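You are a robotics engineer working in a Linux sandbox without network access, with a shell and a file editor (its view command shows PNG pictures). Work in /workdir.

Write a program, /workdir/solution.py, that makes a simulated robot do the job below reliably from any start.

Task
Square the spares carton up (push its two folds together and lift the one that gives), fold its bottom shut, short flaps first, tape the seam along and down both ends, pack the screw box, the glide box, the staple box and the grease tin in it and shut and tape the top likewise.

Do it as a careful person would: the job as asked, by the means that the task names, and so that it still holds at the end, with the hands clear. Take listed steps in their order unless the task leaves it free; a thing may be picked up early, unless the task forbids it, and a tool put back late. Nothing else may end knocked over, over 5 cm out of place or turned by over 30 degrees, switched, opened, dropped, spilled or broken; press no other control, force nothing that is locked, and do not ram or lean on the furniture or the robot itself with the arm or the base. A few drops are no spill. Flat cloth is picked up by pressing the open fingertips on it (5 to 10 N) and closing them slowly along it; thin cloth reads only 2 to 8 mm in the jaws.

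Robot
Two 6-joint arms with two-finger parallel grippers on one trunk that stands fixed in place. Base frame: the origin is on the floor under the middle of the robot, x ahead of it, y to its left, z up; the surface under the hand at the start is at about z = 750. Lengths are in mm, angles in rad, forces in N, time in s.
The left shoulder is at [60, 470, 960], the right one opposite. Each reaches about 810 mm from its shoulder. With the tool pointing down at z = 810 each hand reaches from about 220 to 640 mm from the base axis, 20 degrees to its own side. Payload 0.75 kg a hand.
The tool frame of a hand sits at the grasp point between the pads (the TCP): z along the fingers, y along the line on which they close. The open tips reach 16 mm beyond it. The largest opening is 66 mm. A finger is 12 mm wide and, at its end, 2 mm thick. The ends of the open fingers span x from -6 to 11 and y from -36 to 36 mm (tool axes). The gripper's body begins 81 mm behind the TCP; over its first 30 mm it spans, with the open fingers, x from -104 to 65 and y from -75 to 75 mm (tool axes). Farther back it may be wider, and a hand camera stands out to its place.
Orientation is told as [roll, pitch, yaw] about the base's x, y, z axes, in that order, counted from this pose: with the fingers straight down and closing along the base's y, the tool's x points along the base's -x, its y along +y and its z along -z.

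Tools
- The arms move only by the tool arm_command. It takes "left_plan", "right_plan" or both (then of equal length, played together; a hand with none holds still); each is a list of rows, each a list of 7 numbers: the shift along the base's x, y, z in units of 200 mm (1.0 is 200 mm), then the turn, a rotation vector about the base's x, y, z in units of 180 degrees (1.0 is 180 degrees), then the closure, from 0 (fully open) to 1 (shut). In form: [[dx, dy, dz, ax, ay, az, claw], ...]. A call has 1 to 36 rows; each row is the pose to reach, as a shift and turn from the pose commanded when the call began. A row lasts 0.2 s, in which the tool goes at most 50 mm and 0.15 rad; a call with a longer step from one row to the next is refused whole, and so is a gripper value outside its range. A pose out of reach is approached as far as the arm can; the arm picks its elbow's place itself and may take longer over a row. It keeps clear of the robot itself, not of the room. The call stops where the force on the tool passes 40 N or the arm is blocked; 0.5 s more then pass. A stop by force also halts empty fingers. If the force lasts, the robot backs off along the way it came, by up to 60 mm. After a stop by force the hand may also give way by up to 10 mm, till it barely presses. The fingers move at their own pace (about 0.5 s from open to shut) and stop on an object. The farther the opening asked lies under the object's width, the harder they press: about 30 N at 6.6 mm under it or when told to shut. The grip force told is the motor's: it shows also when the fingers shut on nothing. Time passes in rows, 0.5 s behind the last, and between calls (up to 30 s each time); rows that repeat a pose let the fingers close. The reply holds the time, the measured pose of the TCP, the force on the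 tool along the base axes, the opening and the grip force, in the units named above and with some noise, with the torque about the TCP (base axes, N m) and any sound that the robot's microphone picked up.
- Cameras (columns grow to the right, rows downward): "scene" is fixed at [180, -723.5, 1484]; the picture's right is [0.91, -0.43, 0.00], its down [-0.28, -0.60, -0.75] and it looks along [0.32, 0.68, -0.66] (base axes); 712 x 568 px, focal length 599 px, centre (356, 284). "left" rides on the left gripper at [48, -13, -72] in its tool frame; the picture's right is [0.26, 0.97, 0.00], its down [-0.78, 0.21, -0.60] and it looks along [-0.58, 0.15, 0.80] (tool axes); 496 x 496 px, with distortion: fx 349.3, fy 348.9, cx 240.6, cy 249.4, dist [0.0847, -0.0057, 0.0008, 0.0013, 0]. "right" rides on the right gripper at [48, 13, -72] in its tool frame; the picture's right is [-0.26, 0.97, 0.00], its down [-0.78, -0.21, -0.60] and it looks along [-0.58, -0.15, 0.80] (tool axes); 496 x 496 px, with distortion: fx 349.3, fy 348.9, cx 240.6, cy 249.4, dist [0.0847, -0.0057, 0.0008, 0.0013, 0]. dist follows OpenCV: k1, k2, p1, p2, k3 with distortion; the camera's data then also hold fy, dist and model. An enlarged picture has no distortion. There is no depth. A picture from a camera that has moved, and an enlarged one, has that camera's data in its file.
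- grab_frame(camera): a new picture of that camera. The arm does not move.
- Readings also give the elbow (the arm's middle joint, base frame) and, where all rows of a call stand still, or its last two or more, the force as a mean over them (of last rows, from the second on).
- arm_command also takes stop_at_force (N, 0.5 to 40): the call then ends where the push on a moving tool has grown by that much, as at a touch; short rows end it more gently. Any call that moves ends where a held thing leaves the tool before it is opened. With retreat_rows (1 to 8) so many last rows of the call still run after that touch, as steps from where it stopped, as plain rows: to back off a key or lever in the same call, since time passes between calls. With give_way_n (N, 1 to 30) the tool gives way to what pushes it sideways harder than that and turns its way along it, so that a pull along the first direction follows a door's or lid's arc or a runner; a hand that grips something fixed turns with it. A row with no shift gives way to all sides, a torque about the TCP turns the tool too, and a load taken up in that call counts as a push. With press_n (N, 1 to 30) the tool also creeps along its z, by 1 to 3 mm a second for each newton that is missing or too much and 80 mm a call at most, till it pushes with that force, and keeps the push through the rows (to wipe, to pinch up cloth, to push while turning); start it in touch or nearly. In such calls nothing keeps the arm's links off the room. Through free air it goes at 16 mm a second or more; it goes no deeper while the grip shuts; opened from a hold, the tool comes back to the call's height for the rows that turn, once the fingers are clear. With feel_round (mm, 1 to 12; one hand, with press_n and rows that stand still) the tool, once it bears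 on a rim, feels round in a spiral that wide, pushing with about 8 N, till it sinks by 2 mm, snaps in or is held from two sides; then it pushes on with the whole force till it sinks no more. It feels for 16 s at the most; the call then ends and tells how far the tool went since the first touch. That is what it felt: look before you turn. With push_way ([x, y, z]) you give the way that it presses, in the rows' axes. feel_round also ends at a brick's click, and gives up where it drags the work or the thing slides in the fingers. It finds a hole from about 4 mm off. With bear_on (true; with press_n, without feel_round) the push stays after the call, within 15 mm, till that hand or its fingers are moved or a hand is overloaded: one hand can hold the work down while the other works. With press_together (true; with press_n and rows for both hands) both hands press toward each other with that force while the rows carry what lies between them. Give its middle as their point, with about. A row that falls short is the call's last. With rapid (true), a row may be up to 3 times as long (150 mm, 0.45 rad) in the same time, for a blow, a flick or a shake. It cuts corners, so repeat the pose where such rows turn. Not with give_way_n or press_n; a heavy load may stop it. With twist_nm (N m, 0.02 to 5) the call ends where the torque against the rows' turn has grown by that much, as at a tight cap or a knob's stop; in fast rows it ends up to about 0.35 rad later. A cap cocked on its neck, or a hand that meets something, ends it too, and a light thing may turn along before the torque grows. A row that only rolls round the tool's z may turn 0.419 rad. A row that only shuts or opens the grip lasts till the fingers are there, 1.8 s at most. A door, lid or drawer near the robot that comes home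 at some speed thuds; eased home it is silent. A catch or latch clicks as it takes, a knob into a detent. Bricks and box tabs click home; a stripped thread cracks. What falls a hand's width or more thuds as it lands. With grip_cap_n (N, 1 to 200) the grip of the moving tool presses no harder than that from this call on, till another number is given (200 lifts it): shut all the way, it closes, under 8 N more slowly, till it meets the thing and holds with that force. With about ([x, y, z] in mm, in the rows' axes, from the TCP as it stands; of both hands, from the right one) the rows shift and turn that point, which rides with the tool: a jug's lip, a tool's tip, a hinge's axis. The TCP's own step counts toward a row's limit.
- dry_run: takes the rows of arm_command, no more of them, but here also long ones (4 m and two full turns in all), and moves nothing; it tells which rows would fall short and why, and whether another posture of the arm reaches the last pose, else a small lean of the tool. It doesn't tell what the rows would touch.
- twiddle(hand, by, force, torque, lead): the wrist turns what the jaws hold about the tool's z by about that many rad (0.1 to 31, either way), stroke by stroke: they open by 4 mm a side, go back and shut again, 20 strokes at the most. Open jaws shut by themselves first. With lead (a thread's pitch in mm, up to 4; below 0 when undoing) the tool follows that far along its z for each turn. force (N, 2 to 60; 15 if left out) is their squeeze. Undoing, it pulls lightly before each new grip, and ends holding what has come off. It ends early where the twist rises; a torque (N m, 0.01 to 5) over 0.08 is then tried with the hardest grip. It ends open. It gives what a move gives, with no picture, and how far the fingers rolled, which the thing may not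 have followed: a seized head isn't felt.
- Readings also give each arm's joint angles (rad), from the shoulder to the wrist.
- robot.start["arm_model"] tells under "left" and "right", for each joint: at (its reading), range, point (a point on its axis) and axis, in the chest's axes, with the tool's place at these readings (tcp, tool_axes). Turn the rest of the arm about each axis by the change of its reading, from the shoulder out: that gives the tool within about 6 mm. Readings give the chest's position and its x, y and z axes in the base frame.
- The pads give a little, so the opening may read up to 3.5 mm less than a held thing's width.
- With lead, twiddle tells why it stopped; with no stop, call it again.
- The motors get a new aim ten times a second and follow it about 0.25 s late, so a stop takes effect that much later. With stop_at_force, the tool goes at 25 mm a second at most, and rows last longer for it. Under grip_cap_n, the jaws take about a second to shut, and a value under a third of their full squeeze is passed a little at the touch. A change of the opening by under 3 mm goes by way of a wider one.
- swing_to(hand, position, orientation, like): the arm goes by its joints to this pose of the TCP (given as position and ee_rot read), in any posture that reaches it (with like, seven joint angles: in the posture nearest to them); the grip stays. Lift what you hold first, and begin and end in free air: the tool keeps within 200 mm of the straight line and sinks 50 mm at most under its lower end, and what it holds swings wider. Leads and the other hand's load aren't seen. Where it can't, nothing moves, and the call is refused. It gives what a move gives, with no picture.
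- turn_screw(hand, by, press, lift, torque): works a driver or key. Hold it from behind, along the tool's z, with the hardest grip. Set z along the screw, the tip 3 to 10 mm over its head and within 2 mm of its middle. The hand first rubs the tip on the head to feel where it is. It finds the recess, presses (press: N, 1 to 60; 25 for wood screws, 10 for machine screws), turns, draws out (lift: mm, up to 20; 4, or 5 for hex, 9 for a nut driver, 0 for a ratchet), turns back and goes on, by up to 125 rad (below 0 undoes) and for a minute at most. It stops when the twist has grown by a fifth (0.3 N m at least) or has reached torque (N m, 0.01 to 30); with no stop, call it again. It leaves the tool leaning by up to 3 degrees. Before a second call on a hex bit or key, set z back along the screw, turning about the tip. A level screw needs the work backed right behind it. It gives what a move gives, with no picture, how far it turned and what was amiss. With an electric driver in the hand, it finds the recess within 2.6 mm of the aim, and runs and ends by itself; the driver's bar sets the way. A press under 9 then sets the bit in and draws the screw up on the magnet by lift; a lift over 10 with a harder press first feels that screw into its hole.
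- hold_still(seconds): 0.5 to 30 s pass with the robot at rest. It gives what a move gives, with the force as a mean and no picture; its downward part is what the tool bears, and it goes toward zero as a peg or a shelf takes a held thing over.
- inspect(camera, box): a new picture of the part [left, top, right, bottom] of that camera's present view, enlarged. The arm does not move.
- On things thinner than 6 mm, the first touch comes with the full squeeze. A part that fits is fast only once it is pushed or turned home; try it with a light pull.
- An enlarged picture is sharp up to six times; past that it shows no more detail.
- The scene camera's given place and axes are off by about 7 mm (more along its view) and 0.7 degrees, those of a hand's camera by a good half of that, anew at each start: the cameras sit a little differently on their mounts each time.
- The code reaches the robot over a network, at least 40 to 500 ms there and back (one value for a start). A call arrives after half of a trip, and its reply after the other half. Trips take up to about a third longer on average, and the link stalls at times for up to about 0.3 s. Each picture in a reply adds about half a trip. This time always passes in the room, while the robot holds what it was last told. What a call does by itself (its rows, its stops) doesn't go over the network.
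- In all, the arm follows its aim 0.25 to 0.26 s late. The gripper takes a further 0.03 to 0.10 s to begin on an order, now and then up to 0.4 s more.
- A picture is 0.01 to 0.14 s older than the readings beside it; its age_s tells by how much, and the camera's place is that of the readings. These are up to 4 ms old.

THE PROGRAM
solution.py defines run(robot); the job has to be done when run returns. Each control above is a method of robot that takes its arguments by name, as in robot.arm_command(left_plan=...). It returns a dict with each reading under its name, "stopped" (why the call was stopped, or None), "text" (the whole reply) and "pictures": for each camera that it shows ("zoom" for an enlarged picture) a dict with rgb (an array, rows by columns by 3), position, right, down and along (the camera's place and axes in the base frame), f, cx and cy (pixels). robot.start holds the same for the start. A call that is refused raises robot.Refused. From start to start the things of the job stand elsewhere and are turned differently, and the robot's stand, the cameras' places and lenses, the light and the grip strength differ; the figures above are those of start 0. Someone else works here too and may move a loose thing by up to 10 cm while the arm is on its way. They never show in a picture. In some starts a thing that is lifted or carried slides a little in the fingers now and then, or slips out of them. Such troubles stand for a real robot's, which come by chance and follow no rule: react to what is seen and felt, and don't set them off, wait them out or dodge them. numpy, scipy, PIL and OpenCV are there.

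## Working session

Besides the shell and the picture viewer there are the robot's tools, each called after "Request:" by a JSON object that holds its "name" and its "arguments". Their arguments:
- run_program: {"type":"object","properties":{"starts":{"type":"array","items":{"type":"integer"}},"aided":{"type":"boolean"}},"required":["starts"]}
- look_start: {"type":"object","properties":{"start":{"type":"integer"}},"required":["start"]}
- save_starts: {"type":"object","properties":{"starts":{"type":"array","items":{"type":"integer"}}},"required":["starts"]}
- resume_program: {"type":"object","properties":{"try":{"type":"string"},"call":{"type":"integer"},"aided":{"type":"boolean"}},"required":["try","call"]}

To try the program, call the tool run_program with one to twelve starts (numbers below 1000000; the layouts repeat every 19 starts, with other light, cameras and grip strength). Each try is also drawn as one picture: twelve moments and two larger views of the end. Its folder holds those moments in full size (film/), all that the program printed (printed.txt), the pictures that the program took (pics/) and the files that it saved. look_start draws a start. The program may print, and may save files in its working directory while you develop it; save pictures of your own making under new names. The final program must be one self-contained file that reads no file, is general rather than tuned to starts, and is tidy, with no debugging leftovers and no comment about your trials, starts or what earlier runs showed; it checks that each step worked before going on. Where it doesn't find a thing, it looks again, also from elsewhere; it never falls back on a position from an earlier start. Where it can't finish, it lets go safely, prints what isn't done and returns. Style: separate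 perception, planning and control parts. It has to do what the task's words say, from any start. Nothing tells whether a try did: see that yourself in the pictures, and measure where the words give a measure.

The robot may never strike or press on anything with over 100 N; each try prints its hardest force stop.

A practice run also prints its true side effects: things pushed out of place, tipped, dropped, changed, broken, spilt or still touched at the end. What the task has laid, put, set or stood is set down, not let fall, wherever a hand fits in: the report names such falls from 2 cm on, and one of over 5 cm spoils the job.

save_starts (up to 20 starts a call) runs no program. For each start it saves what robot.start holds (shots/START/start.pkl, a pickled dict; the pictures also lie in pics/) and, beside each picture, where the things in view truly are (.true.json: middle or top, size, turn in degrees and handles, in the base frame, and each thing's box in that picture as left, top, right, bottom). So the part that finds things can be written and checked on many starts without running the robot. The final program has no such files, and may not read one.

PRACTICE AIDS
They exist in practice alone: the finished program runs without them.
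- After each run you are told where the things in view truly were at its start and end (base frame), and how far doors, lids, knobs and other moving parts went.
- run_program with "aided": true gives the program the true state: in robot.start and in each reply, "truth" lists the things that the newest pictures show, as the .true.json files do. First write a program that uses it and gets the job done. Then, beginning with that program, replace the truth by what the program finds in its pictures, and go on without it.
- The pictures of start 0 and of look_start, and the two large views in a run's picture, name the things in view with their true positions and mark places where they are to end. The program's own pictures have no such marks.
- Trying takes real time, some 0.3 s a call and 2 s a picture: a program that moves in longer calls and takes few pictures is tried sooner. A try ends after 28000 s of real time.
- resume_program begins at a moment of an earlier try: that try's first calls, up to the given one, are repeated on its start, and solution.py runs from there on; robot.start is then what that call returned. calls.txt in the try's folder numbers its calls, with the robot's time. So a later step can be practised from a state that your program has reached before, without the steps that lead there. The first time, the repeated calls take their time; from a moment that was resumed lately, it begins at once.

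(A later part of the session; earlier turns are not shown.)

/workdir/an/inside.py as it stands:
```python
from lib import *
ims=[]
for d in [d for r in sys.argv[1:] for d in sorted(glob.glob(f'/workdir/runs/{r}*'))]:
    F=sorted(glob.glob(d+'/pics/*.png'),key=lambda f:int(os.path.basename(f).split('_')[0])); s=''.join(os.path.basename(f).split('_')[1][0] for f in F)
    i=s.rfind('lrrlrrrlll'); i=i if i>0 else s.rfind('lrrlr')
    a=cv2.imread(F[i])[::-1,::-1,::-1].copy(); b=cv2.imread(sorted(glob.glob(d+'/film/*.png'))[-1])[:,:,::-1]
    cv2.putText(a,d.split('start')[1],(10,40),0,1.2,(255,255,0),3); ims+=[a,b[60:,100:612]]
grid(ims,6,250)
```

Request:
{"name": "run_program", "arguments": {"starts": [195,196,197,198,199,200,201,202,203,204,205,206]}}

```text
start 195: the program ran to its end; ended at 1105 s after 578 calls; force stops 0; side effects: none; picture: runs/123_start195/film.png
truly, at the start (base frame, mm): spares carton middle [445.0, -66.0, 752.0], turned -93.0 degrees; screw box middle [484.0, 350.0, 771.0], turned -180.0 degrees; spares carton inside top [403.0, -64.0, 828.0], turned -93.0 degrees; glide box middle [393.0, 246.0, 781.0], turned -180.0 degrees; staple box middle [392.0, 348.0, 768.0], turned -180.0 degrees; grease tin middle [485.0, 246.0, 774.0], turned -180.0 degrees; spares carton left bottom flap middle [364.0, -26.0, 758.0], turned to 0.0 degrees (shut 90.0, open 0.0); spares carton front bottom flap middle [359.0, -61.0, 752.0], turned to 0.0 degrees (shut 90.0, open 0.0); spares carton left wall middle [447.0, -31.0, 758.0], turned to 2.0 degrees (shut 90.0, open 0.0); spares carton back bottom flap middle [351.0, -211.0, 761.0], turned to 0.0 degrees (shut 90.0, open 0.0); spares carton back wall middle [437.0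, -215.0, 761.0], turned to 178.0 degrees (shut 90.0, open 0.0); spares carton left top flap middle [529.0, -35.0, 758.0], turned to 0.0 degrees (shut 90.0, open 0.0); spares carton front top flap middle [531.0, -70.0, 752.0], turned to 0.0 degrees (shut 90.0, open 0.0); spares carton back top flap middle [523.0, -220.0, 761.0], turned to 0.0 degrees (shut 90.0, open 0.0); picking tray middle [439.0, 298.0, 757.0], turned -180.0 degrees; screw middle [636.0, 74.0, 821.0], turned -90.0 degrees
truly, at the end (base frame, mm): spares carton middle [444.0, -110.0, 800.0], turned -56.0 degrees; spares carton back top flap middle [352.0, -180.0, 848.0], turned to 90.1 degrees (shut 90.0, open 0.0); spares carton front top flap middle [412.0, -131.0, 848.0], turned to 90.3 degrees (shut 90.0, open 0.0)
truly, parts that move: spares carton left bottom flap turns from 90 (shut) to 0 (open) degrees: 0 at the start, 0 to 158.7 on the way, 89.7 at the end; spares carton front bottom flap turns from 90 (shut) to 0 (open) degrees: 0 at the start, -0.1 to 90.3 on the way, 90 at the end; spares carton left wall turns from 90 (shut) to 0 (open) degrees: 2 at the start, 2 to 135 on the way, 87.5 at the end; spares carton back bottom flap turns from 90 (shut) to 0 (open) degrees: 0 at the start, -0.6 to 90.3 on the way, 90 at the end; spares carton back wall turns from 90 (shut) to 0 (open) degrees: 178 at the start, 45 to 178 on the way, 92.5 at the end; spares carton left top flap turns from 90 (shut) to 0 (open) degrees: 0 at the start, 0 to 92 on the way, 90 at the end; spares carton front top flap turns from 90 (shut) to 0 (open) degrees: 0 at the start, -42.3 to 90.3 on the way, 90.3 at the end; spares carton back top flap turns from 90 (shut) to 0 (open) degrees: 0 at the start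, -40.4 to 90.3 on the way, 90.1 at the end
The carton is packed, shut and taped.

start 196: the program ran to its end; ended at 1116 s after 568 calls; force stops 0; side effects: none; picture: runs/123_start196/film.png
truly, at the start (base frame, mm): screw box middle [475.0, 156.0, 771.0], turned 166.0 degrees; spares carton inside top [387.0, -200.0, 828.0], turned -90.0 degrees; glide box middle [361.0, 78.0, 781.0], turned 166.0 degrees; staple box middle [386.0, 177.0, 768.0], turned 166.0 degrees; grease tin middle [450.0, 55.0, 774.0], turned 166.0 degrees; picking tray middle [418.0, 117.0, 757.0], turned 166.0 degrees; spares carton back wall middle [430.0, -350.0, 761.0], turned to 178.0 degrees (shut 90.0, open 0.0); spares carton right wall middle [430.0, -385.0, 754.0], turned to 2.0 degrees (shut 90.0, open 0.0); spares carton back top flap middle [516.0, -350.0, 761.0], turned to 0.0 degrees (shut 90.0, open 0.0); spares carton back bottom flap middle [343.0, -350.0, 761.0], turned to 0.0 degrees (shut 90.0, open 0.0); spares carton right top flap middle [512.0, -385.0, 754.0], turned to -0.0 degrees (shut 90.0, open 0.0); spares carton right bottom flap middle [347.0, -385.0, 754.0], turned to -0.0 degrees (shut 90.0, open 0.0); spares carton front top flap middle [516.0, -200.0, 752.0], turned to 0.0 degrees (shut 90.0, open 0.0); spares carton left wall middle [430.0, -165.0, 758.0], turned to 2.0 degrees (shut 90.0, open 0.0); spares carton front bottom flap middle [343.0, -200.0, 752.0], turned to 0.0 degrees (shut 90.0, open 0.0); spares carton left top flap middle [512.0, -165.0, 758.0], turned to 0.0 degrees (shut 90.0, open 0.0)
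truly, at the end (base frame, mm): spares carton middle [441.0, -104.0, 800.0], turned -54.0 degrees; spares carton right top flap middle [423.0, -211.0, 844.0], turned to 90.1 degrees (shut 90.0, open 0.0); spares carton back top flap middle [350.0, -175.0, 848.0], turned to 90.1 degrees (shut 90.0, open 0.0); spares carton front top flap middle [410.0, -127.0, 848.0], turned to 90.3 degrees (shut 90.0, open 0.0)
truly, parts that move: spares carton back wall turns from 90 (shut) to 0 (open) degrees: 178 at the start, 45 to 178 on the way, 91.3 at the end; spares carton right wall turns from 90 (shut) to 0 (open) degrees: 2 at the start, 2 to 135 on the way, 88.7 at the end; spares carton back top flap turns from 90 (shut) to 0 (open) degrees: 0 at the start, -41 to 90.3 on the way, 90.1 at the end; spares carton back bottom flap turns from 90 (shut) to 0 (open) degrees: 0 at the start, 0 to 90.3 on the way, 90 at the end; spares carton right top flap turns from 90 (shut) to 0 (open) degrees: -0 at the start, -0 to 161.6 on the way, 90.1 at the end; spares carton right bottom flap turns from 90 (shut) to 0 (open) degrees: -0 at the start, -0 to 160.5 on the way, 89.7 at the end; spares carton front top flap turns from 90 (shut) to 0 (open) degrees: 0 at the start, -41 to 90.3 on the way, 90.3 at the end; spares carton left wall turns from 90 (shut) to 0 (open) degrees: 2 at the start, 2 to 135 on the way, 88.7 at the end
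The carton is packed, shut and taped.

start 197: the program ran to its end; ended at 1273 s after 573 calls; force stops 0; side effects: none; picture: runs/123_start197/film.png
truly, at the start (base frame, mm): spares carton middle [389.0, -217.0, 752.0], turned -97.0 degrees; screw box middle [350.0, 132.0, 771.0], turned 9.0 degrees; spares carton inside top [348.0, -211.0, 828.0], turned -97.0 degrees; glide box middle [426.0, 248.0, 781.0], turned 9.0 degrees; staple box middle [441.0, 147.0, 768.0], turned 9.0 degrees; grease tin middle [335.0, 234.0, 774.0], turned 9.0 degrees; picking tray middle [388.0, 190.0, 757.0], turned 9.0 degrees; screw middle [586.0, -76.0, 821.0], turned -90.0 degrees; spares carton left bottom flap middle [312.0, -171.0, 758.0], turned to 0.0 degrees (shut 90.0, open 0.0); spares carton left wall middle [394.0, -182.0, 758.0], turned to 2.0 degrees (shut 90.0, open 0.0); spares carton front bottom flap middle [304.0, -206.0, 752.0], turned to 0.0 degrees (shut 90.0, open 0.0); spares carton left top flap middle [476.0, -193.0, 758.0], turned to 0.0 degrees (shut 90.0, open 0.0); cross-head screwdriver middle [616.0, 100.0, 764.0], turned -95.0 degrees; spares carton front top flap middle [475.0, -228.0, 752.0], turned to 0.0 degrees (shut 90.0, open 0.0); spares carton back bottom flap middle [284.0, -354.0, 761.0], turned to 0.0 degrees (shut 90.0, open 0.0); spares carton back wall middle [370.0, -366.0, 761.0], turned to 178.0 degrees (shut 90.0, open 0.0)
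truly, at the end (base frame, mm): spares carton middle [401.0, -102.0, 800.0], turned -53.0 degrees; spares carton right top flap middle [385.0, -210.0, 844.0], turned to 90.9 degrees (shut 90.0, open 0.0); spares carton front top flap middle [371.0, -125.0, 848.0], turned to 90.3 degrees (shut 90.0, open 0.0); spares carton back top flap middle [313.0, -176.0, 848.0], turned to 90.1 degrees (shut 90.0, open 0.0)
truly, parts that move: spares carton left bottom flap turns from 90 (shut) to 0 (open) degrees: 0 at the start, 0 to 159.7 on the way, 89.7 at the end; spares carton left wall turns from 90 (shut) to 0 (open) degrees: 2 at the start, 2 to 135 on the way, 87.7 at the end; spares carton front bottom flap turns from 90 (shut) to 0 (open) degrees: 0 at the start, 0 to 90.3 on the way, 90 at the end; spares carton left top flap turns from 90 (shut) to 0 (open) degrees: 0 at the start, 0 to 92.1 on the way, 90 at the end; spares carton front top flap turns from 90 (shut) to 0 (open) degrees: 0 at the start, -42 to 90.3 on the way, 90.3 at the end; spares carton back bottom flap turns from 90 (shut) to 0 (open) degrees: 0 at the start, 0 to 90.3 on the way, 90 at the end; spares carton back wall turns from 90 (shut) to 0 (open) degrees: 178 at the start, 45 to 178 on the way, 92.3 at the end; spares carton back top flap turns from 90 (shut) to 0 (open) degrees: 0 at the start, -39.5 to 90.3 on the way, 90.1 at the end
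The carton is packed, shut and taped.

start 198: the program ran to its end; ended at 1146 s after 582 calls; force stops 0; side effects: none; picture: runs/123_start198/film.png
truly, at the start (base frame, mm): spares carton middle [393.0, -140.0, 752.0], turned -91.0 degrees; screw box middle [427.0, 107.0, 771.0], turned 98.0 degrees; spares carton inside top [351.0, -140.0, 828.0], turned -91.0 degrees; glide box middle [311.0, 182.0, 781.0], turned 98.0 degrees; staple box middle [412.0, 197.0, 768.0], turned 98.0 degrees; grease tin middle [325.0, 91.0, 774.0], turned 98.0 degrees; spares carton left wall middle [393.0, -105.0, 758.0], turned to 2.0 degrees (shut 90.0, open 0.0); spares carton back wall middle [390.0, -290.0, 761.0], turned to 178.0 degrees (shut 90.0, open 0.0); spares carton front bottom flap middle [306.0, -139.0, 752.0], turned to 0.0 degrees (shut 90.0, open 0.0); spares carton left bottom flap middle [311.0, -104.0, 758.0], turned to 0.0 degrees (shut 90.0, open 0.0); spares carton back bottom flap middle [304.0, -289.0, 761.0], turned to 0.0 degrees (shut 90.0, open 0.0); spares carton front top flap middle [479.0, -142.0, 752.0], turned to 0.0 degrees (shut 90.0, open 0.0); spares carton left top flap middle [476.0, -107.0, 758.0], turned to 0.0 degrees (shut 90.0, open 0.0); spares carton back top flap middle [476.0, -292.0, 761.0], turned to 0.0 degrees (shut 90.0, open 0.0); spares carton right wall middle [390.0, -326.0, 754.0], turned to 2.0 degrees (shut 90.0, open 0.0); spares carton right bottom flap middle [307.0, -324.0, 754.0], turned to -0.0 degrees (shut 90.0, open 0.0)
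truly, at the end (base frame, mm): spares carton middle [410.0, -105.0, 800.0], turned -55.0 degrees; spares carton front top flap middle [378.0, -126.0, 848.0], turned to 90.3 degrees (shut 90.0, open 0.0); spares carton back top flap middle [319.0, -175.0, 848.0], turned to 90.1 degrees (shut 90.0, open 0.0)
truly, parts that move: spares carton left wall turns from 90 (shut) to 0 (open) degrees: 2 at the start, 2 to 135 on the way, 87.5 at the end; spares carton back wall turns from 90 (shut) to 0 (open) degrees: 178 at the start, 45 to 178 on the way, 92.5 at the end; spares carton front bottom flap turns from 90 (shut) to 0 (open) degrees: 0 at the start, 0 to 90.3 on the way, 90 at the end; spares carton left bottom flap turns from 90 (shut) to 0 (open) degrees: 0 at the start, 0 to 156.9 on the way, 89.7 at the end; spares carton back bottom flap turns from 90 (shut) to 0 (open) degrees: 0 at the start, 0 to 90.3 on the way, 90 at the end; spares carton front top flap turns from 90 (shut) to 0 (open) degrees: 0 at the start, -38.7 to 90.3 on the way, 90.3 at the end; spares carton left top flap turns from 90 (shut) to 0 (open) degrees: 0 at the start, 0 to 92.1 on the way, 90 at the end; spares carton back top flap turns from 90 (shut) to 0 (open) degrees: 0 at the start, -40.4 to 90.3 on the way, 90.1 at the end
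The carton is packed, shut and taped.

start 199: the program ran to its end; ended at 1207 s after 566 calls; force stops 0; side effects: none; picture: runs/123_start199/film.png
truly, at the start (base frame, mm): screw box middle [355.0, 338.0, 771.0], turned 88.0 degrees; spares carton inside top [287.0, 0.0, 828.0], turned -90.0 degrees; glide box middle [254.0, 434.0, 781.0], turned 88.0 degrees; staple box middle [356.0, 430.0, 768.0], turned 88.0 degrees; grease tin middle [251.0, 342.0, 774.0], turned 88.0 degrees; spares carton left wall middle [330.0, 35.0, 758.0], turned to 2.0 degrees (shut 90.0, open 0.0); spares carton left top flap middle [412.0, 35.0, 758.0], turned to 0.0 degrees (shut 90.0, open 0.0); spares carton front top flap middle [416.0, 0.0, 752.0], turned to 0.0 degrees (shut 90.0, open 0.0); spares carton left bottom flap middle [247.0, 35.0, 758.0], turned to 0.0 degrees (shut 90.0, open 0.0); spares carton front bottom flap middle [243.0, 0.0, 752.0], turned to 0.0 degrees (shut 90.0, open 0.0); picking tray middle [304.0, 386.0, 757.0], turned 88.0 degrees; spares carton back wall middle [329.0, -150.0, 761.0], turned to 178.0 degrees (shut 90.0, open 0.0); spares carton back top flap middle [416.0, -150.0, 761.0], turned to 0.0 degrees (shut 90.0, open 0.0); spares carton back bottom flap middle [243.0, -150.0, 761.0], turned to 0.0 degrees (shut 90.0, open 0.0); carton leaflet middle [670.0, -110.0, 963.0], turned -90.0 degrees; cross-head screwdriver middle [566.0, 300.0, 764.0], turned -95.0 degrees
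truly, at the end (base frame, mm): spares carton middle [380.0, -101.0, 800.0], turned -54.0 degrees; spares carton front top flap middle [350.0, -123.0, 848.0], turned to 90.3 degrees (shut 90.0, open 0.0); carton leaflet middle [670.0, -110.0, 963.0], turned -90.0 degrees
truly, parts that move: spares carton left wall turns from 90 (shut) to 0 (open) degrees: 2 at the start, 2 to 135 on the way, 87.5 at the end; spares carton left top flap turns from 90 (shut) to 0 (open) degrees: 0 at the start, 0 to 92.1 on the way, 90 at the end; spares carton front top flap turns from 90 (shut) to 0 (open) degrees: 0 at the start, -39.3 to 90.3 on the way, 90.3 at the end; spares carton left bottom flap turns from 90 (shut) to 0 (open) degrees: 0 at the start, 0 to 156.1 on the way, 89.7 at the end; spares carton front bottom flap turns from 90 (shut) to 0 (open) degrees: 0 at the start, 0 to 90.3 on the way, 90 at the end; spares carton back wall turns from 90 (shut) to 0 (open) degrees: 178 at the start, 45 to 178 on the way, 92.5 at the end; spares carton back top flap turns from 90 (shut) to 0 (open) degrees: 0 at the start, -40.8 to 90.3 on the way, 90.1 at the end; spares carton back bottom flap turns from 90 (shut) to 0 (open) degrees: 0 at the start, 0 to 90.3 on the way, 90 at the end
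The carton is packed, shut and taped.

start 200: the program ran to its end; ended at 1100 s after 579 calls; force stops 0; side effects: none; picture: runs/123_start200/film.png
truly, at the start (base frame, mm): spares carton middle [336.0, -64.0, 752.0], turned -93.0 degrees; screw box middle [300.0, 219.0, 771.0], turned 19.0 degrees; spares carton inside top [294.0, -62.0, 828.0], turned -93.0 degrees; glide box middle [353.0, 348.0, 781.0], turned 19.0 degrees; staple box middle [386.0, 251.0, 768.0], turned 19.0 degrees; grease tin middle [266.0, 318.0, 774.0], turned 19.0 degrees; spares carton left bottom flap middle [255.0, -24.0, 758.0], turned to 0.0 degrees (shut 90.0, open 0.0); spares carton left wall middle [338.0, -29.0, 758.0], turned to 2.0 degrees (shut 90.0, open 0.0); picking tray middle [326.0, 284.0, 757.0], turned 19.0 degrees; spares carton front bottom flap middle [250.0, -59.0, 752.0], turned to 0.0 degrees (shut 90.0, open 0.0); spares carton left top flap middle [420.0, -33.0, 758.0], turned to 0.0 degrees (shut 90.0, open 0.0); spares carton front top flap middle [422.0, -69.0, 752.0], turned to 0.0 degrees (shut 90.0, open 0.0); spares carton back bottom flap middle [242.0, -209.0, 761.0], turned to 0.0 degrees (shut 90.0, open 0.0); spares carton back wall middle [328.0, -214.0, 761.0], turned to 178.0 degrees (shut 90.0, open 0.0); screw middle [536.0, 74.0, 821.0], turned -90.0 degrees; cross-head screwdriver middle [566.0, 250.0, 764.0], turned -95.0 degrees
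truly, at the end (base frame, mm): spares carton middle [389.0, -100.0, 800.0], turned -55.0 degrees; carton leaflet middle [670.0, -160.0, 963.0], turned -90.0 degrees; spares carton right top flap middle [370.0, -208.0, 844.0], turned to 90.1 degrees (shut 90.0, open 0.0); spares carton front top flap middle [358.0, -122.0, 848.0], turned to 90.3 degrees (shut 90.0, open 0.0)
truly, parts that move: spares carton left bottom flap turns from 90 (shut) to 0 (open) degrees: 0 at the start, 0 to 157 on the way, 89.7 at the end; spares carton left wall turns from 90 (shut) to 0 (open) degrees: 2 at the start, 2 to 135 on the way, 87.5 at the end; spares carton front bottom flap turns from 90 (shut) to 0 (open) degrees: 0 at the start, 0 to 90.3 on the way, 90 at the end; spares carton left top flap turns from 90 (shut) to 0 (open) degrees: 0 at the start, 0 to 92.1 on the way, 90 at the end; spares carton front top flap turns from 90 (shut) to 0 (open) degrees: 0 at the start, -42.4 to 90.3 on the way, 90.3 at the end; spares carton back bottom flap turns from 90 (shut) to 0 (open) degrees: 0 at the start, 0 to 90.4 on the way, 90 at the end; spares carton back wall turns from 90 (shut) to 0 (open) degrees: 178 at the start, 45 to 178 on the way, 92.5 at the end; spares carton back top flap turns from 90 (shut) to 0 (open) degrees: 0 at the start, -40.6 to 90.3 on the way, 90.1 at the end
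The carton is packed, shut and taped.

start 201: the program ran to its end; ended at 1418 s after 651 calls; force stops 0; side effects: none; picture: runs/123_start201/film.png
truly, at the start (base frame, mm): spares carton middle [370.0, -106.0, 752.0], turned -92.0 degrees; screw box middle [384.0, 136.0, 771.0], turned 96.0 degrees; spares carton inside top [328.0, -105.0, 828.0], turned -92.0 degrees; glide box middle [270.0, 216.0, 781.0], turned 96.0 degrees; staple box middle [372.0, 227.0, 768.0], turned 96.0 degrees; grease tin middle [280.0, 125.0, 774.0], turned 96.0 degrees; picking tray middle [327.0, 176.0, 757.0], turned 96.0 degrees; spares carton left bottom flap middle [289.0, -69.0, 758.0], turned to 0.0 degrees (shut 90.0, open 0.0); spares carton front bottom flap middle [284.0, -104.0, 752.0], turned to 0.0 degrees (shut 90.0, open 0.0); spares carton left wall middle [371.0, -71.0, 758.0], turned to 2.0 degrees (shut 90.0, open 0.0); screw middle [536.0, -26.0, 821.0], turned -90.0 degrees; spares carton back bottom flap middle [280.0, -253.0, 761.0], turned to 0.0 degrees (shut 90.0, open 0.0); spares carton left top flap middle [454.0, -73.0, 758.0], turned to 0.0 degrees (shut 90.0, open 0.0); spares carton front top flap middle [457.0, -109.0, 752.0], turned to 0.0 degrees (shut 90.0, open 0.0); spares carton back wall middle [366.0, -256.0, 761.0], turned to 178.0 degrees (shut 90.0, open 0.0); cross-head screwdriver middle [566.0, 150.0, 764.0], turned -95.0 degrees
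truly, at the end (base frame, mm): spares carton middle [388.0, -103.0, 800.0], turned -55.0 degrees; carton leaflet middle [670.0, -260.0, 963.0], turned -90.0 degrees; spares carton right top flap middle [369.0, -211.0, 844.0], turned to 90.0 degrees (shut 90.0, open 0.0); spares carton front top flap middle [357.0, -125.0, 848.0], turned to 90.3 degrees (shut 90.0, open 0.0); spares carton back top flap middle [297.0, -174.0, 848.0], turned to 89.9 degrees (shut 90.0, open 0.0)
truly, parts that move: spares carton left bottom flap turns from 90 (shut) to 0 (open) degrees: 0 at the start, 0 to 159.4 on the way, 89.7 at the end; spares carton front bottom flap turns from 90 (shut) to 0 (open) degrees: 0 at the start, 0 to 90.4 on the way, 90 at the end; spares carton left wall turns from 90 (shut) to 0 (open) degrees: 2 at the start, 2 to 135 on the way, 87.7 at the end; spares carton back bottom flap turns from 90 (shut) to 0 (open) degrees: 0 at the start, 0 to 90.4 on the way, 90 at the end; spares carton left top flap turns from 90 (shut) to 0 (open) degrees: 0 at the start, 0 to 92.1 on the way, 90 at the end; spares carton front top flap turns from 90 (shut) to 0 (open) degrees: 0 at the start, -39.9 to 90.3 on the way, 90.3 at the end; spares carton back wall turns from 90 (shut) to 0 (open) degrees: 178 at the start, 45 to 178 on the way, 92.3 at the end; spares carton back top flap turns from 90 (shut) to 0 (open) degrees: 0 at the start, -41.4 to 90.3 on the way, 89.9 at the end
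The carton is packed, shut and taped.

start 202: the program ran to its end; ended at 1235 s after 615 calls; force stops 0; side effects: none; picture: runs/123_start202/film.png
truly, at the start (base frame, mm): spares carton middle [385.0, -47.0, 752.0], turned -100.0 degrees; screw box middle [371.0, 320.0, 772.0], turned 0.0 degrees; spares carton inside top [344.0, -39.0, 828.0], turned -100.0 degrees; glide box middle [463.0, 423.0, 783.0], turned 0.0 degrees; staple box middle [463.0, 321.0, 769.0], turned 0.0 degrees; grease tin middle [371.0, 424.0, 776.0], turned 0.0 degrees; spares carton left wall middle [391.0, -12.0, 758.0], turned to 2.0 degrees (shut 90.0, open 0.0); spares carton left bottom flap middle [310.0, 2.0, 758.0], turned to 0.0 degrees (shut 90.0, open 0.0); spares carton front bottom flap middle [300.0, -32.0, 752.0], turned to 0.0 degrees (shut 90.0, open 0.0); spares carton left top flap middle [472.0, -27.0, 758.0], turned to 0.0 degrees (shut 90.0, open 0.0); picking tray middle [416.0, 371.0, 758.0], turned 0.0 degrees; spares carton front top flap middle [470.0, -62.0, 752.0], turned to 0.0 degrees (shut 90.0, open 0.0); spares carton back wall middle [358.0, -194.0, 761.0], turned to 178.0 degrees (shut 90.0, open 0.0); spares carton back bottom flap middle [273.0, -179.0, 761.0], turned to 0.0 degrees (shut 90.0, open 0.0); spares carton back top flap middle [443.0, -210.0, 761.0], turned to 0.0 degrees (shut 90.0, open 0.0); cross-head screwdriver middle [616.0, 300.0, 764.0], turned -95.0 degrees
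truly, at the end (base frame, mm): spares carton middle [403.0, -99.0, 800.0], turned -54.0 degrees; spares carton front top flap middle [372.0, -121.0, 848.0], turned to 90.3 degrees (shut 90.0, open 0.0)
truly, parts that move: spares carton left wall turns from 90 (shut) to 0 (open) degrees: 2 at the start, 2 to 135 on the way, 87.6 at the end; spares carton left bottom flap turns from 90 (shut) to 0 (open) degrees: 0 at the start, 0 to 158.5 on the way, 89.7 at the end; spares carton front bottom flap turns from 90 (shut) to 0 (open) degrees: 0 at the start, 0 to 90.3 on the way, 90 at the end; spares carton left top flap turns from 90 (shut) to 0 (open) degrees: 0 at the start, 0 to 92 on the way, 90 at the end; spares carton front top flap turns from 90 (shut) to 0 (open) degrees: 0 at the start, -38.7 to 90.3 on the way, 90.3 at the end; spares carton back wall turns from 90 (shut) to 0 (open) degrees: 178 at the start, 45 to 178 on the way, 92.4 at the end; spares carton back bottom flap turns from 90 (shut) to 0 (open) degrees: 0 at the start, 0 to 90.3 on the way, 90 at the end; spares carton back top flap turns from 90 (shut) to 0 (open) degrees: 0 at the start, -42.4 to 90.3 on the way, 90.1 at the end
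Trouble on try 1 to tape the bottom: the tape gun does not sit in the hand as it should
Trouble on try 1 to pack the grease tin: the left hand does not hold it
The carton is packed, shut and taped.

start 203: the program ran to its end; ended at 1105 s after 574 calls; force stops 0; side effects: none; picture: runs/123_start203/film.png
truly, at the start (base frame, mm): spares carton middle [434.0, -67.0, 752.0], turned -83.0 degrees; screw box middle [504.0, 346.0, 771.0], turned 114.0 degrees; spares carton inside top [392.0, -72.0, 828.0], turned -83.0 degrees; glide box middle [372.0, 388.0, 781.0], turned 114.0 degrees; staple box middle [465.0, 429.0, 768.0], turned 114.0 degrees; grease tin middle [409.0, 304.0, 774.0], turned 114.0 degrees; spares carton left bottom flap middle [348.0, -43.0, 758.0], turned to 0.0 degrees (shut 90.0, open 0.0); spares carton front bottom flap middle [348.0, -78.0, 752.0], turned to 0.0 degrees (shut 90.0, open 0.0); spares carton left wall middle [429.0, -32.0, 758.0], turned to 2.0 degrees (shut 90.0, open 0.0); spares carton back bottom flap middle [367.0, -227.0, 761.0], turned to 0.0 degrees (shut 90.0, open 0.0); picking tray middle [438.0, 367.0, 757.0], turned 114.0 degrees; spares carton back wall middle [453.0, -216.0, 761.0], turned to 178.0 degrees (shut 90.0, open 0.0); spares carton left top flap middle [511.0, -22.0, 758.0], turned to 0.0 degrees (shut 90.0, open 0.0); spares carton front top flap middle [520.0, -56.0, 752.0], turned to 0.0 degrees (shut 90.0, open 0.0); screw middle [636.0, 74.0, 821.0], turned -90.0 degrees; spares carton back top flap middle [538.0, -205.0, 761.0], turned to 0.0 degrees (shut 90.0, open 0.0)
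truly, at the end (base frame, mm): spares carton middle [449.0, -103.0, 800.0], turned -55.0 degrees; spares carton back top flap middle [359.0, -175.0, 848.0], turned to 90.1 degrees (shut 90.0, open 0.0); spares carton front top flap middle [418.0, -125.0, 848.0], turned to 90.3 degrees (shut 90.0, open 0.0)
truly, parts that move: spares carton left bottom flap turns from 90 (shut) to 0 (open) degrees: 0 at the start, 0 to 156.6 on the way, 89.7 at the end; spares carton front bottom flap turns from 90 (shut) to 0 (open) degrees: 0 at the start, 0 to 90.3 on the way, 90 at the end; spares carton left wall turns from 90 (shut) to 0 (open) degrees: 2 at the start, 2 to 135 on the way, 87.5 at the end; spares carton back bottom flap turns from 90 (shut) to 0 (open) degrees: 0 at the start, 0 to 90.3 on the way, 90 at the end; spares carton back wall turns from 90 (shut) to 0 (open) degrees: 178 at the start, 45 to 178 on the way, 92.5 at the end; spares carton left top flap turns from 90 (shut) to 0 (open) degrees: 0 at the start, 0 to 92 on the way, 90 at the end; spares carton front top flap turns from 90 (shut) to 0 (open) degrees: 0 at the start, -37.9 to 90.3 on the way, 90.3 at the end; spares carton back top flap turns from 90 (shut) to 0 (open) degrees: 0 at the start, -40 to 90.3 on the way, 90.1 at the end
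The carton is packed, shut and taped.

start 204: the program ran to its end; ended at 1258 s after 565 calls; force stops 0; side effects: none; picture: runs/123_start204/film.png
truly, at the start (base frame, mm): spares carton middle [329.0, 0.0, 752.0], turned -90.0 degrees; screw box middle [259.0, 306.0, 771.0], turned 5.0 degrees; spares carton inside top [287.0, 0.0, 828.0], turned -90.0 degrees; glide box middle [342.0, 418.0, 781.0], turned 5.0 degrees; staple box middle [350.0, 316.0, 768.0], turned 5.0 degrees; spares carton left wall middle [330.0, 35.0, 758.0], turned to 2.0 degrees (shut 90.0, open 0.0); spares carton left bottom flap middle [247.0, 35.0, 758.0], turned to 0.0 degrees (shut 90.0, open 0.0); spares carton front bottom flap middle [243.0, 0.0, 752.0], turned to 0.0 degrees (shut 90.0, open 0.0); spares carton left top flap middle [412.0, 35.0, 758.0], turned to 0.0 degrees (shut 90.0, open 0.0); spares carton front top flap middle [416.0, 0.0, 752.0], turned to 0.0 degrees (shut 90.0, open 0.0); picking tray middle [300.0, 362.0, 757.0], turned 5.0 degrees; spares carton back wall middle [329.0, -150.0, 761.0], turned to 178.0 degrees (shut 90.0, open 0.0); spares carton back bottom flap middle [243.0, -150.0, 761.0], turned to 0.0 degrees (shut 90.0, open 0.0); screw middle [536.0, 124.0, 821.0], turned -90.0 degrees; spares carton back top flap middle [416.0, -150.0, 761.0], turned to 0.0 degrees (shut 90.0, open 0.0); spares carton right wall middle [329.0, -185.0, 754.0], turned to 2.0 degrees (shut 90.0, open 0.0)
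truly, at the end (base frame, mm): spares carton middle [387.0, -96.0, 800.0], turned -53.0 degrees; spares carton right top flap middle [370.0, -204.0, 843.0], turned to 91.5 degrees (shut 90.0, open 0.0); carton leaflet middle [670.0, -110.0, 963.0], turned -90.0 degrees; spares carton front top flap middle [357.0, -118.0, 848.0], turned to 90.3 degrees (shut 90.0, open 0.0)
truly, parts that move: spares carton left wall turns from 90 (shut) to 0 (open) degrees: 2 at the start, 2 to 135 on the way, 87.4 at the end; spares carton left bottom flap turns from 90 (shut) to 0 (open) degrees: 0 at the start, 0 to 157.6 on the way, 89.7 at the end; spares carton front bottom flap turns from 90 (shut) to 0 (open) degrees: 0 at the start, 0 to 90.3 on the way, 90 at the end; spares carton left top flap turns from 90 (shut) to 0 (open) degrees: 0 at the start, 0 to 92.1 on the way, 90 at the end; spares carton front top flap turns from 90 (shut) to 0 (open) degrees: 0 at the start, -43.4 to 90.3 on the way, 90.3 at the end; spares carton back wall turns from 90 (shut) to 0 (open) degrees: 178 at the start, 45 to 178 on the way, 92.6 at the end; spares carton back bottom flap turns from 90 (shut) to 0 (open) degrees: 0 at the start, 0 to 90.3 on the way, 90 at the end; spares carton back top flap turns from 90 (shut) to 0 (open) degrees: 0 at the start, -40.3 to 90.3 on the way, 90.1 at the end
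The carton is packed, shut and taped.

start 205: the program ran to its end; ended at 1122 s after 573 calls; force stops 0; side effects: none; picture: runs/123_start205/film.png
truly, at the start (base frame, mm): spares carton middle [362.0, -162.0, 752.0], turned -89.0 degrees; screw box middle [354.0, 271.0, 771.0], turned -167.0 degrees; spares carton inside top [320.0, -164.0, 828.0], turned -89.0 degrees; glide box middle [288.0, 149.0, 781.0], turned -167.0 degrees; staple box middle [265.0, 248.0, 768.0], turned -167.0 degrees; grease tin middle [378.0, 170.0, 774.0], turned -167.0 degrees; spares carton left wall middle [361.0, -127.0, 758.0], turned to 2.0 degrees (shut 90.0, open 0.0); spares carton left bottom flap middle [278.0, -129.0, 758.0], turned to 0.0 degrees (shut 90.0, open 0.0); picking tray middle [321.0, 210.0, 757.0], turned -167.0 degrees; spares carton front bottom flap middle [276.0, -165.0, 752.0], turned to 0.0 degrees (shut 90.0, open 0.0); spares carton left top flap middle [443.0, -125.0, 758.0], turned to 0.0 degrees (shut 90.0, open 0.0); screw middle [536.0, -26.0, 821.0], turned -90.0 degrees; spares carton front top flap middle [448.0, -160.0, 752.0], turned to 0.0 degrees (shut 90.0, open 0.0); spares carton back wall middle [366.0, -312.0, 761.0], turned to 178.0 degrees (shut 90.0, open 0.0); spares carton back bottom flap middle [279.0, -315.0, 761.0], turned to 0.0 degrees (shut 90.0, open 0.0); spares carton back top flap middle [452.0, -310.0, 761.0], turned to 0.0 degrees (shut 90.0, open 0.0)
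truly, at the end (base frame, mm): spares carton middle [387.0, -102.0, 800.0], turned -55.0 degrees; carton leaflet middle [670.0, -260.0, 963.0], turned -90.0 degrees; spares carton front top flap middle [356.0, -124.0, 848.0], turned to 90.3 degrees (shut 90.0, open 0.0)
truly, parts that move: spares carton left wall turns from 90 (shut) to 0 (open) degrees: 2 at the start, 2 to 135 on the way, 87.5 at the end; spares carton left bottom flap turns from 90 (shut) to 0 (open) degrees: 0 at the start, 0 to 157.7 on the way, 89.7 at the end; spares carton front bottom flap turns from 90 (shut) to 0 (open) degrees: 0 at the start, 0 to 90.3 on the way, 90 at the end; spares carton left top flap turns from 90 (shut) to 0 (open) degrees: 0 at the start, 0 to 92.1 on the way, 90 at the end; spares carton front top flap turns from 90 (shut) to 0 (open) degrees: 0 at the start, -41.5 to 90.3 on the way, 90.3 at the end; spares carton back wall turns from 90 (shut) to 0 (open) degrees: 178 at the start, 45 to 178 on the way, 92.5 at the end; spares carton back bottom flap turns from 90 (shut) to 0 (open) degrees: 0 at the start, 0 to 90.3 on the way, 90 at the end; spares carton back top flap turns from 90 (shut) to 0 (open) degrees: 0 at the start, -40.6 to 90.3 on the way, 90.1 at the end
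The carton is packed, shut and taped.

start 206: the program ran to its end; ended at 1251 s after 601 calls; force stops 0; side effects: none; picture: runs/123_start206/film.png
truly, at the start (base frame, mm): spares carton middle [421.0, -57.0, 752.0], turned -90.0 degrees; screw box middle [372.0, 225.0, 771.0], turned 2.0 degrees; spares carton inside top [379.0, -57.0, 828.0], turned -90.0 degrees; glide box middle [460.0, 333.0, 781.0], turned 2.0 degrees; staple box middle [464.0, 231.0, 768.0], turned 2.0 degrees; grease tin middle [368.0, 329.0, 774.0], turned 2.0 degrees; picking tray middle [416.0, 279.0, 757.0], turned 2.0 degrees; spares carton left bottom flap middle [338.0, -22.0, 758.0], turned to 0.0 degrees (shut 90.0, open 0.0); spares carton front bottom flap middle [335.0, -57.0, 752.0], turned to 0.0 degrees (shut 90.0, open 0.0); spares carton left wall middle [421.0, -22.0, 758.0], turned to 2.0 degrees (shut 90.0, open 0.0); spares carton back bottom flap middle [335.0, -207.0, 761.0], turned to 0.0 degrees (shut 90.0, open 0.0); spares carton back wall middle [421.0, -207.0, 761.0], turned to 178.0 degrees (shut 90.0, open 0.0); spares carton right bottom flap middle [339.0, -242.0, 754.0], turned to -0.0 degrees (shut 90.0, open 0.0); spares carton left top flap middle [503.0, -22.0, 758.0], turned to 0.0 degrees (shut 90.0, open 0.0); spares carton front top flap middle [507.0, -57.0, 752.0], turned to 0.0 degrees (shut 90.0, open 0.0); spares carton right wall middle [421.0, -242.0, 754.0], turned to 2.0 degrees (shut 90.0, open 0.0)
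truly, at the end (base frame, mm): spares carton middle [440.0, -100.0, 800.0], turned -54.0 degrees; spares carton right top flap middle [421.0, -208.0, 843.0], turned to 91.2 degrees (shut 90.0, open 0.0); spares carton back top flap middle [350.0, -173.0, 848.0], turned to 90.1 degrees (shut 90.0, open 0.0); spares carton front top flap middle [409.0, -122.0, 848.0], turned to 90.3 degrees (shut 90.0, open 0.0)
truly, parts that move: spares carton left bottom flap turns from 90 (shut) to 0 (open) degrees: 0 at the start, 0 to 158.4 on the way, 89.7 at the end; spares carton front bottom flap turns from 90 (shut) to 0 (open) degrees: 0 at the start, 0 to 90.4 on the way, 90 at the end; spares carton left wall turns from 90 (shut) to 0 (open) degrees: 2 at the start, 2 to 135 on the way, 87.4 at the end; spares carton back bottom flap turns from 90 (shut) to 0 (open) degrees: 0 at the start, 0 to 90.3 on the way, 90 at the end; spares carton back wall turns from 90 (shut) to 0 (open) degrees: 178 at the start, 45 to 178 on the way, 92.6 at the end; spares carton right bottom flap turns from 90 (shut) to 0 (open) degrees: -0 at the start, -0 to 159.8 on the way, 89.7 at the end; spares carton left top flap turns from 90 (shut) to 0 (open) degrees: 0 at the start, 0 to 92.1 on the way, 90 at the end; spares carton front top flap turns from 90 (shut) to 0 (open) degrees: 0 at the start, -41.3 to 90.3 on the way, 90.3 at the end
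Trouble on try 1 to square the carton up: the fold has not given
The carton is packed, shut and taped.
```

```bash
cd /workdir; cat an/final.py; ./py an/final.py 123 && cp view/a.png view/f123.png; ./py an/inside.py 123 && cp view/a.png view/i123.png
```

```text
from lib import *
from multiprocessing import Pool
S0=pickle.load(open(sorted(glob.glob('/workdir/runs/086*/start.pkl'))[0],'rb'))
def load(d):
    C=Calibration(S0); out=[]
    for f in sorted(glob.glob(d+'/pics/*.png'),key=lambda f:int(os.path.basename(f).split('_')[0])):
        n,side=os.path.basename(f)[:-4].split('_')[:2]
        if side not in SIDES or int(n)==0: continue
        p=json.load(open(f[:-3]+'json')); q=posture(side,camera_pose(p)@C.mount[side].inv())
        P=Picture({**p,'rgb':cv2.imread(f)[:,:,::-1]},side,q,66); P.call=int(n); out.append(C.place(P))
    C.fit(out[:16]); flat=discover(Carton(0,0,-90,True,False,2),out[:16])
    for _ in range(2): C.anchor(flat,out[:16]); flat=refine(flat.opened(2),out[:16])
    for P in out: C.place(P)
    load.C=C; return out,Bench(flat.opened(90).pose)
def ortho(c,p,o,u,v,nu,nv):
    g=o+np.arange(nu)[None,:,None]*u+np.arange(nv)[:,None,None]*v
    px=p.project(c.pose@g).astype(np.float32); return cv2.remap(p.rgb,px[...,0],px[...,1],cv2.INTER_CUBIC)
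def one(d):
    P,B=load(d); sides=''.join(p.side[0] for p in P); ims=[]; txt=[]
    for i in range(22,len(P)-1):
        if sides[i-5:i+2]=='llllllr' and P[i-2].call-P[i-3].call>25:
            Q=P[i:i+2]; w=B.work_place(800); c=recognise([Carton(*w.p[:2],-50,False,b,90,(90,)*4) for b in (False,True)],Q)
            if c is None: txt.append('none'); continue
            im=np.hstack([ortho(c,Q[0],vec(-113.5,-80,-55),Y,Z,160,110).transpose(1,0,2)[::-1],ortho(c,Q[0],vec(-125,80,51.5),X,-Y,250,160),ortho(c,Q[1],vec(113.5,80,55),-Z,-Y,110,160)])
            im=np.ascontiguousarray(im[20:140]); im[60,::6]=0; cv2.putText(im,d.split('start')[1]+('top' if c.lower_shut else 'bot'),(115,14),0,.45,(0,0,255),1); ims.append(im); txt.append(str(np.round(tape_cover(c,Q),2)))
    return d,ims,txt
if __name__=='__main__':
    ds=[d for r in sys.argv[1:] for d in sorted(glob.glob(f'/workdir/runs/{r}*'))]
    ims=[]
    for d,i,t in Pool(4).map(one,ds): print(d[14:],t); ims+=i
    grid(ims,2,180 if len(ims)<14 else 140)
123_start195 ['[1. 1. 1.]', '[1. 1. 1.]']
123_start196 ['[1. 1. 1.]', '[1. 1. 1.]']
123_start197 ['[1. 1. 1.]', '[1. 1. 1.]']
123_start198 ['[1. 1. 1.]', '[1. 1. 1.]']
123_start199 ['[1. 1. 1.]', '[1. 1. 1.]']
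123_start200 ['[1. 1. 1.]', '[1. 1. 1.]']
123_start201 ['[1. 1. 1.]', '[0.98 1.   0.56]', '[0.95 1.   0.56]']
123_start202 ['[1. 1. 1.]', '[1. 1. 1.]']
123_start203 ['[1. 1. 1.]', '[1. 1. 1.]']
123_start204 ['[1. 1. 1.]', '[1. 1. 1.]']
123_start205 ['[1. 1. 1.]', '[1. 1. 1.]']
123_start206 ['[1. 1. 1.]', '[1. 1. 1.]']
```

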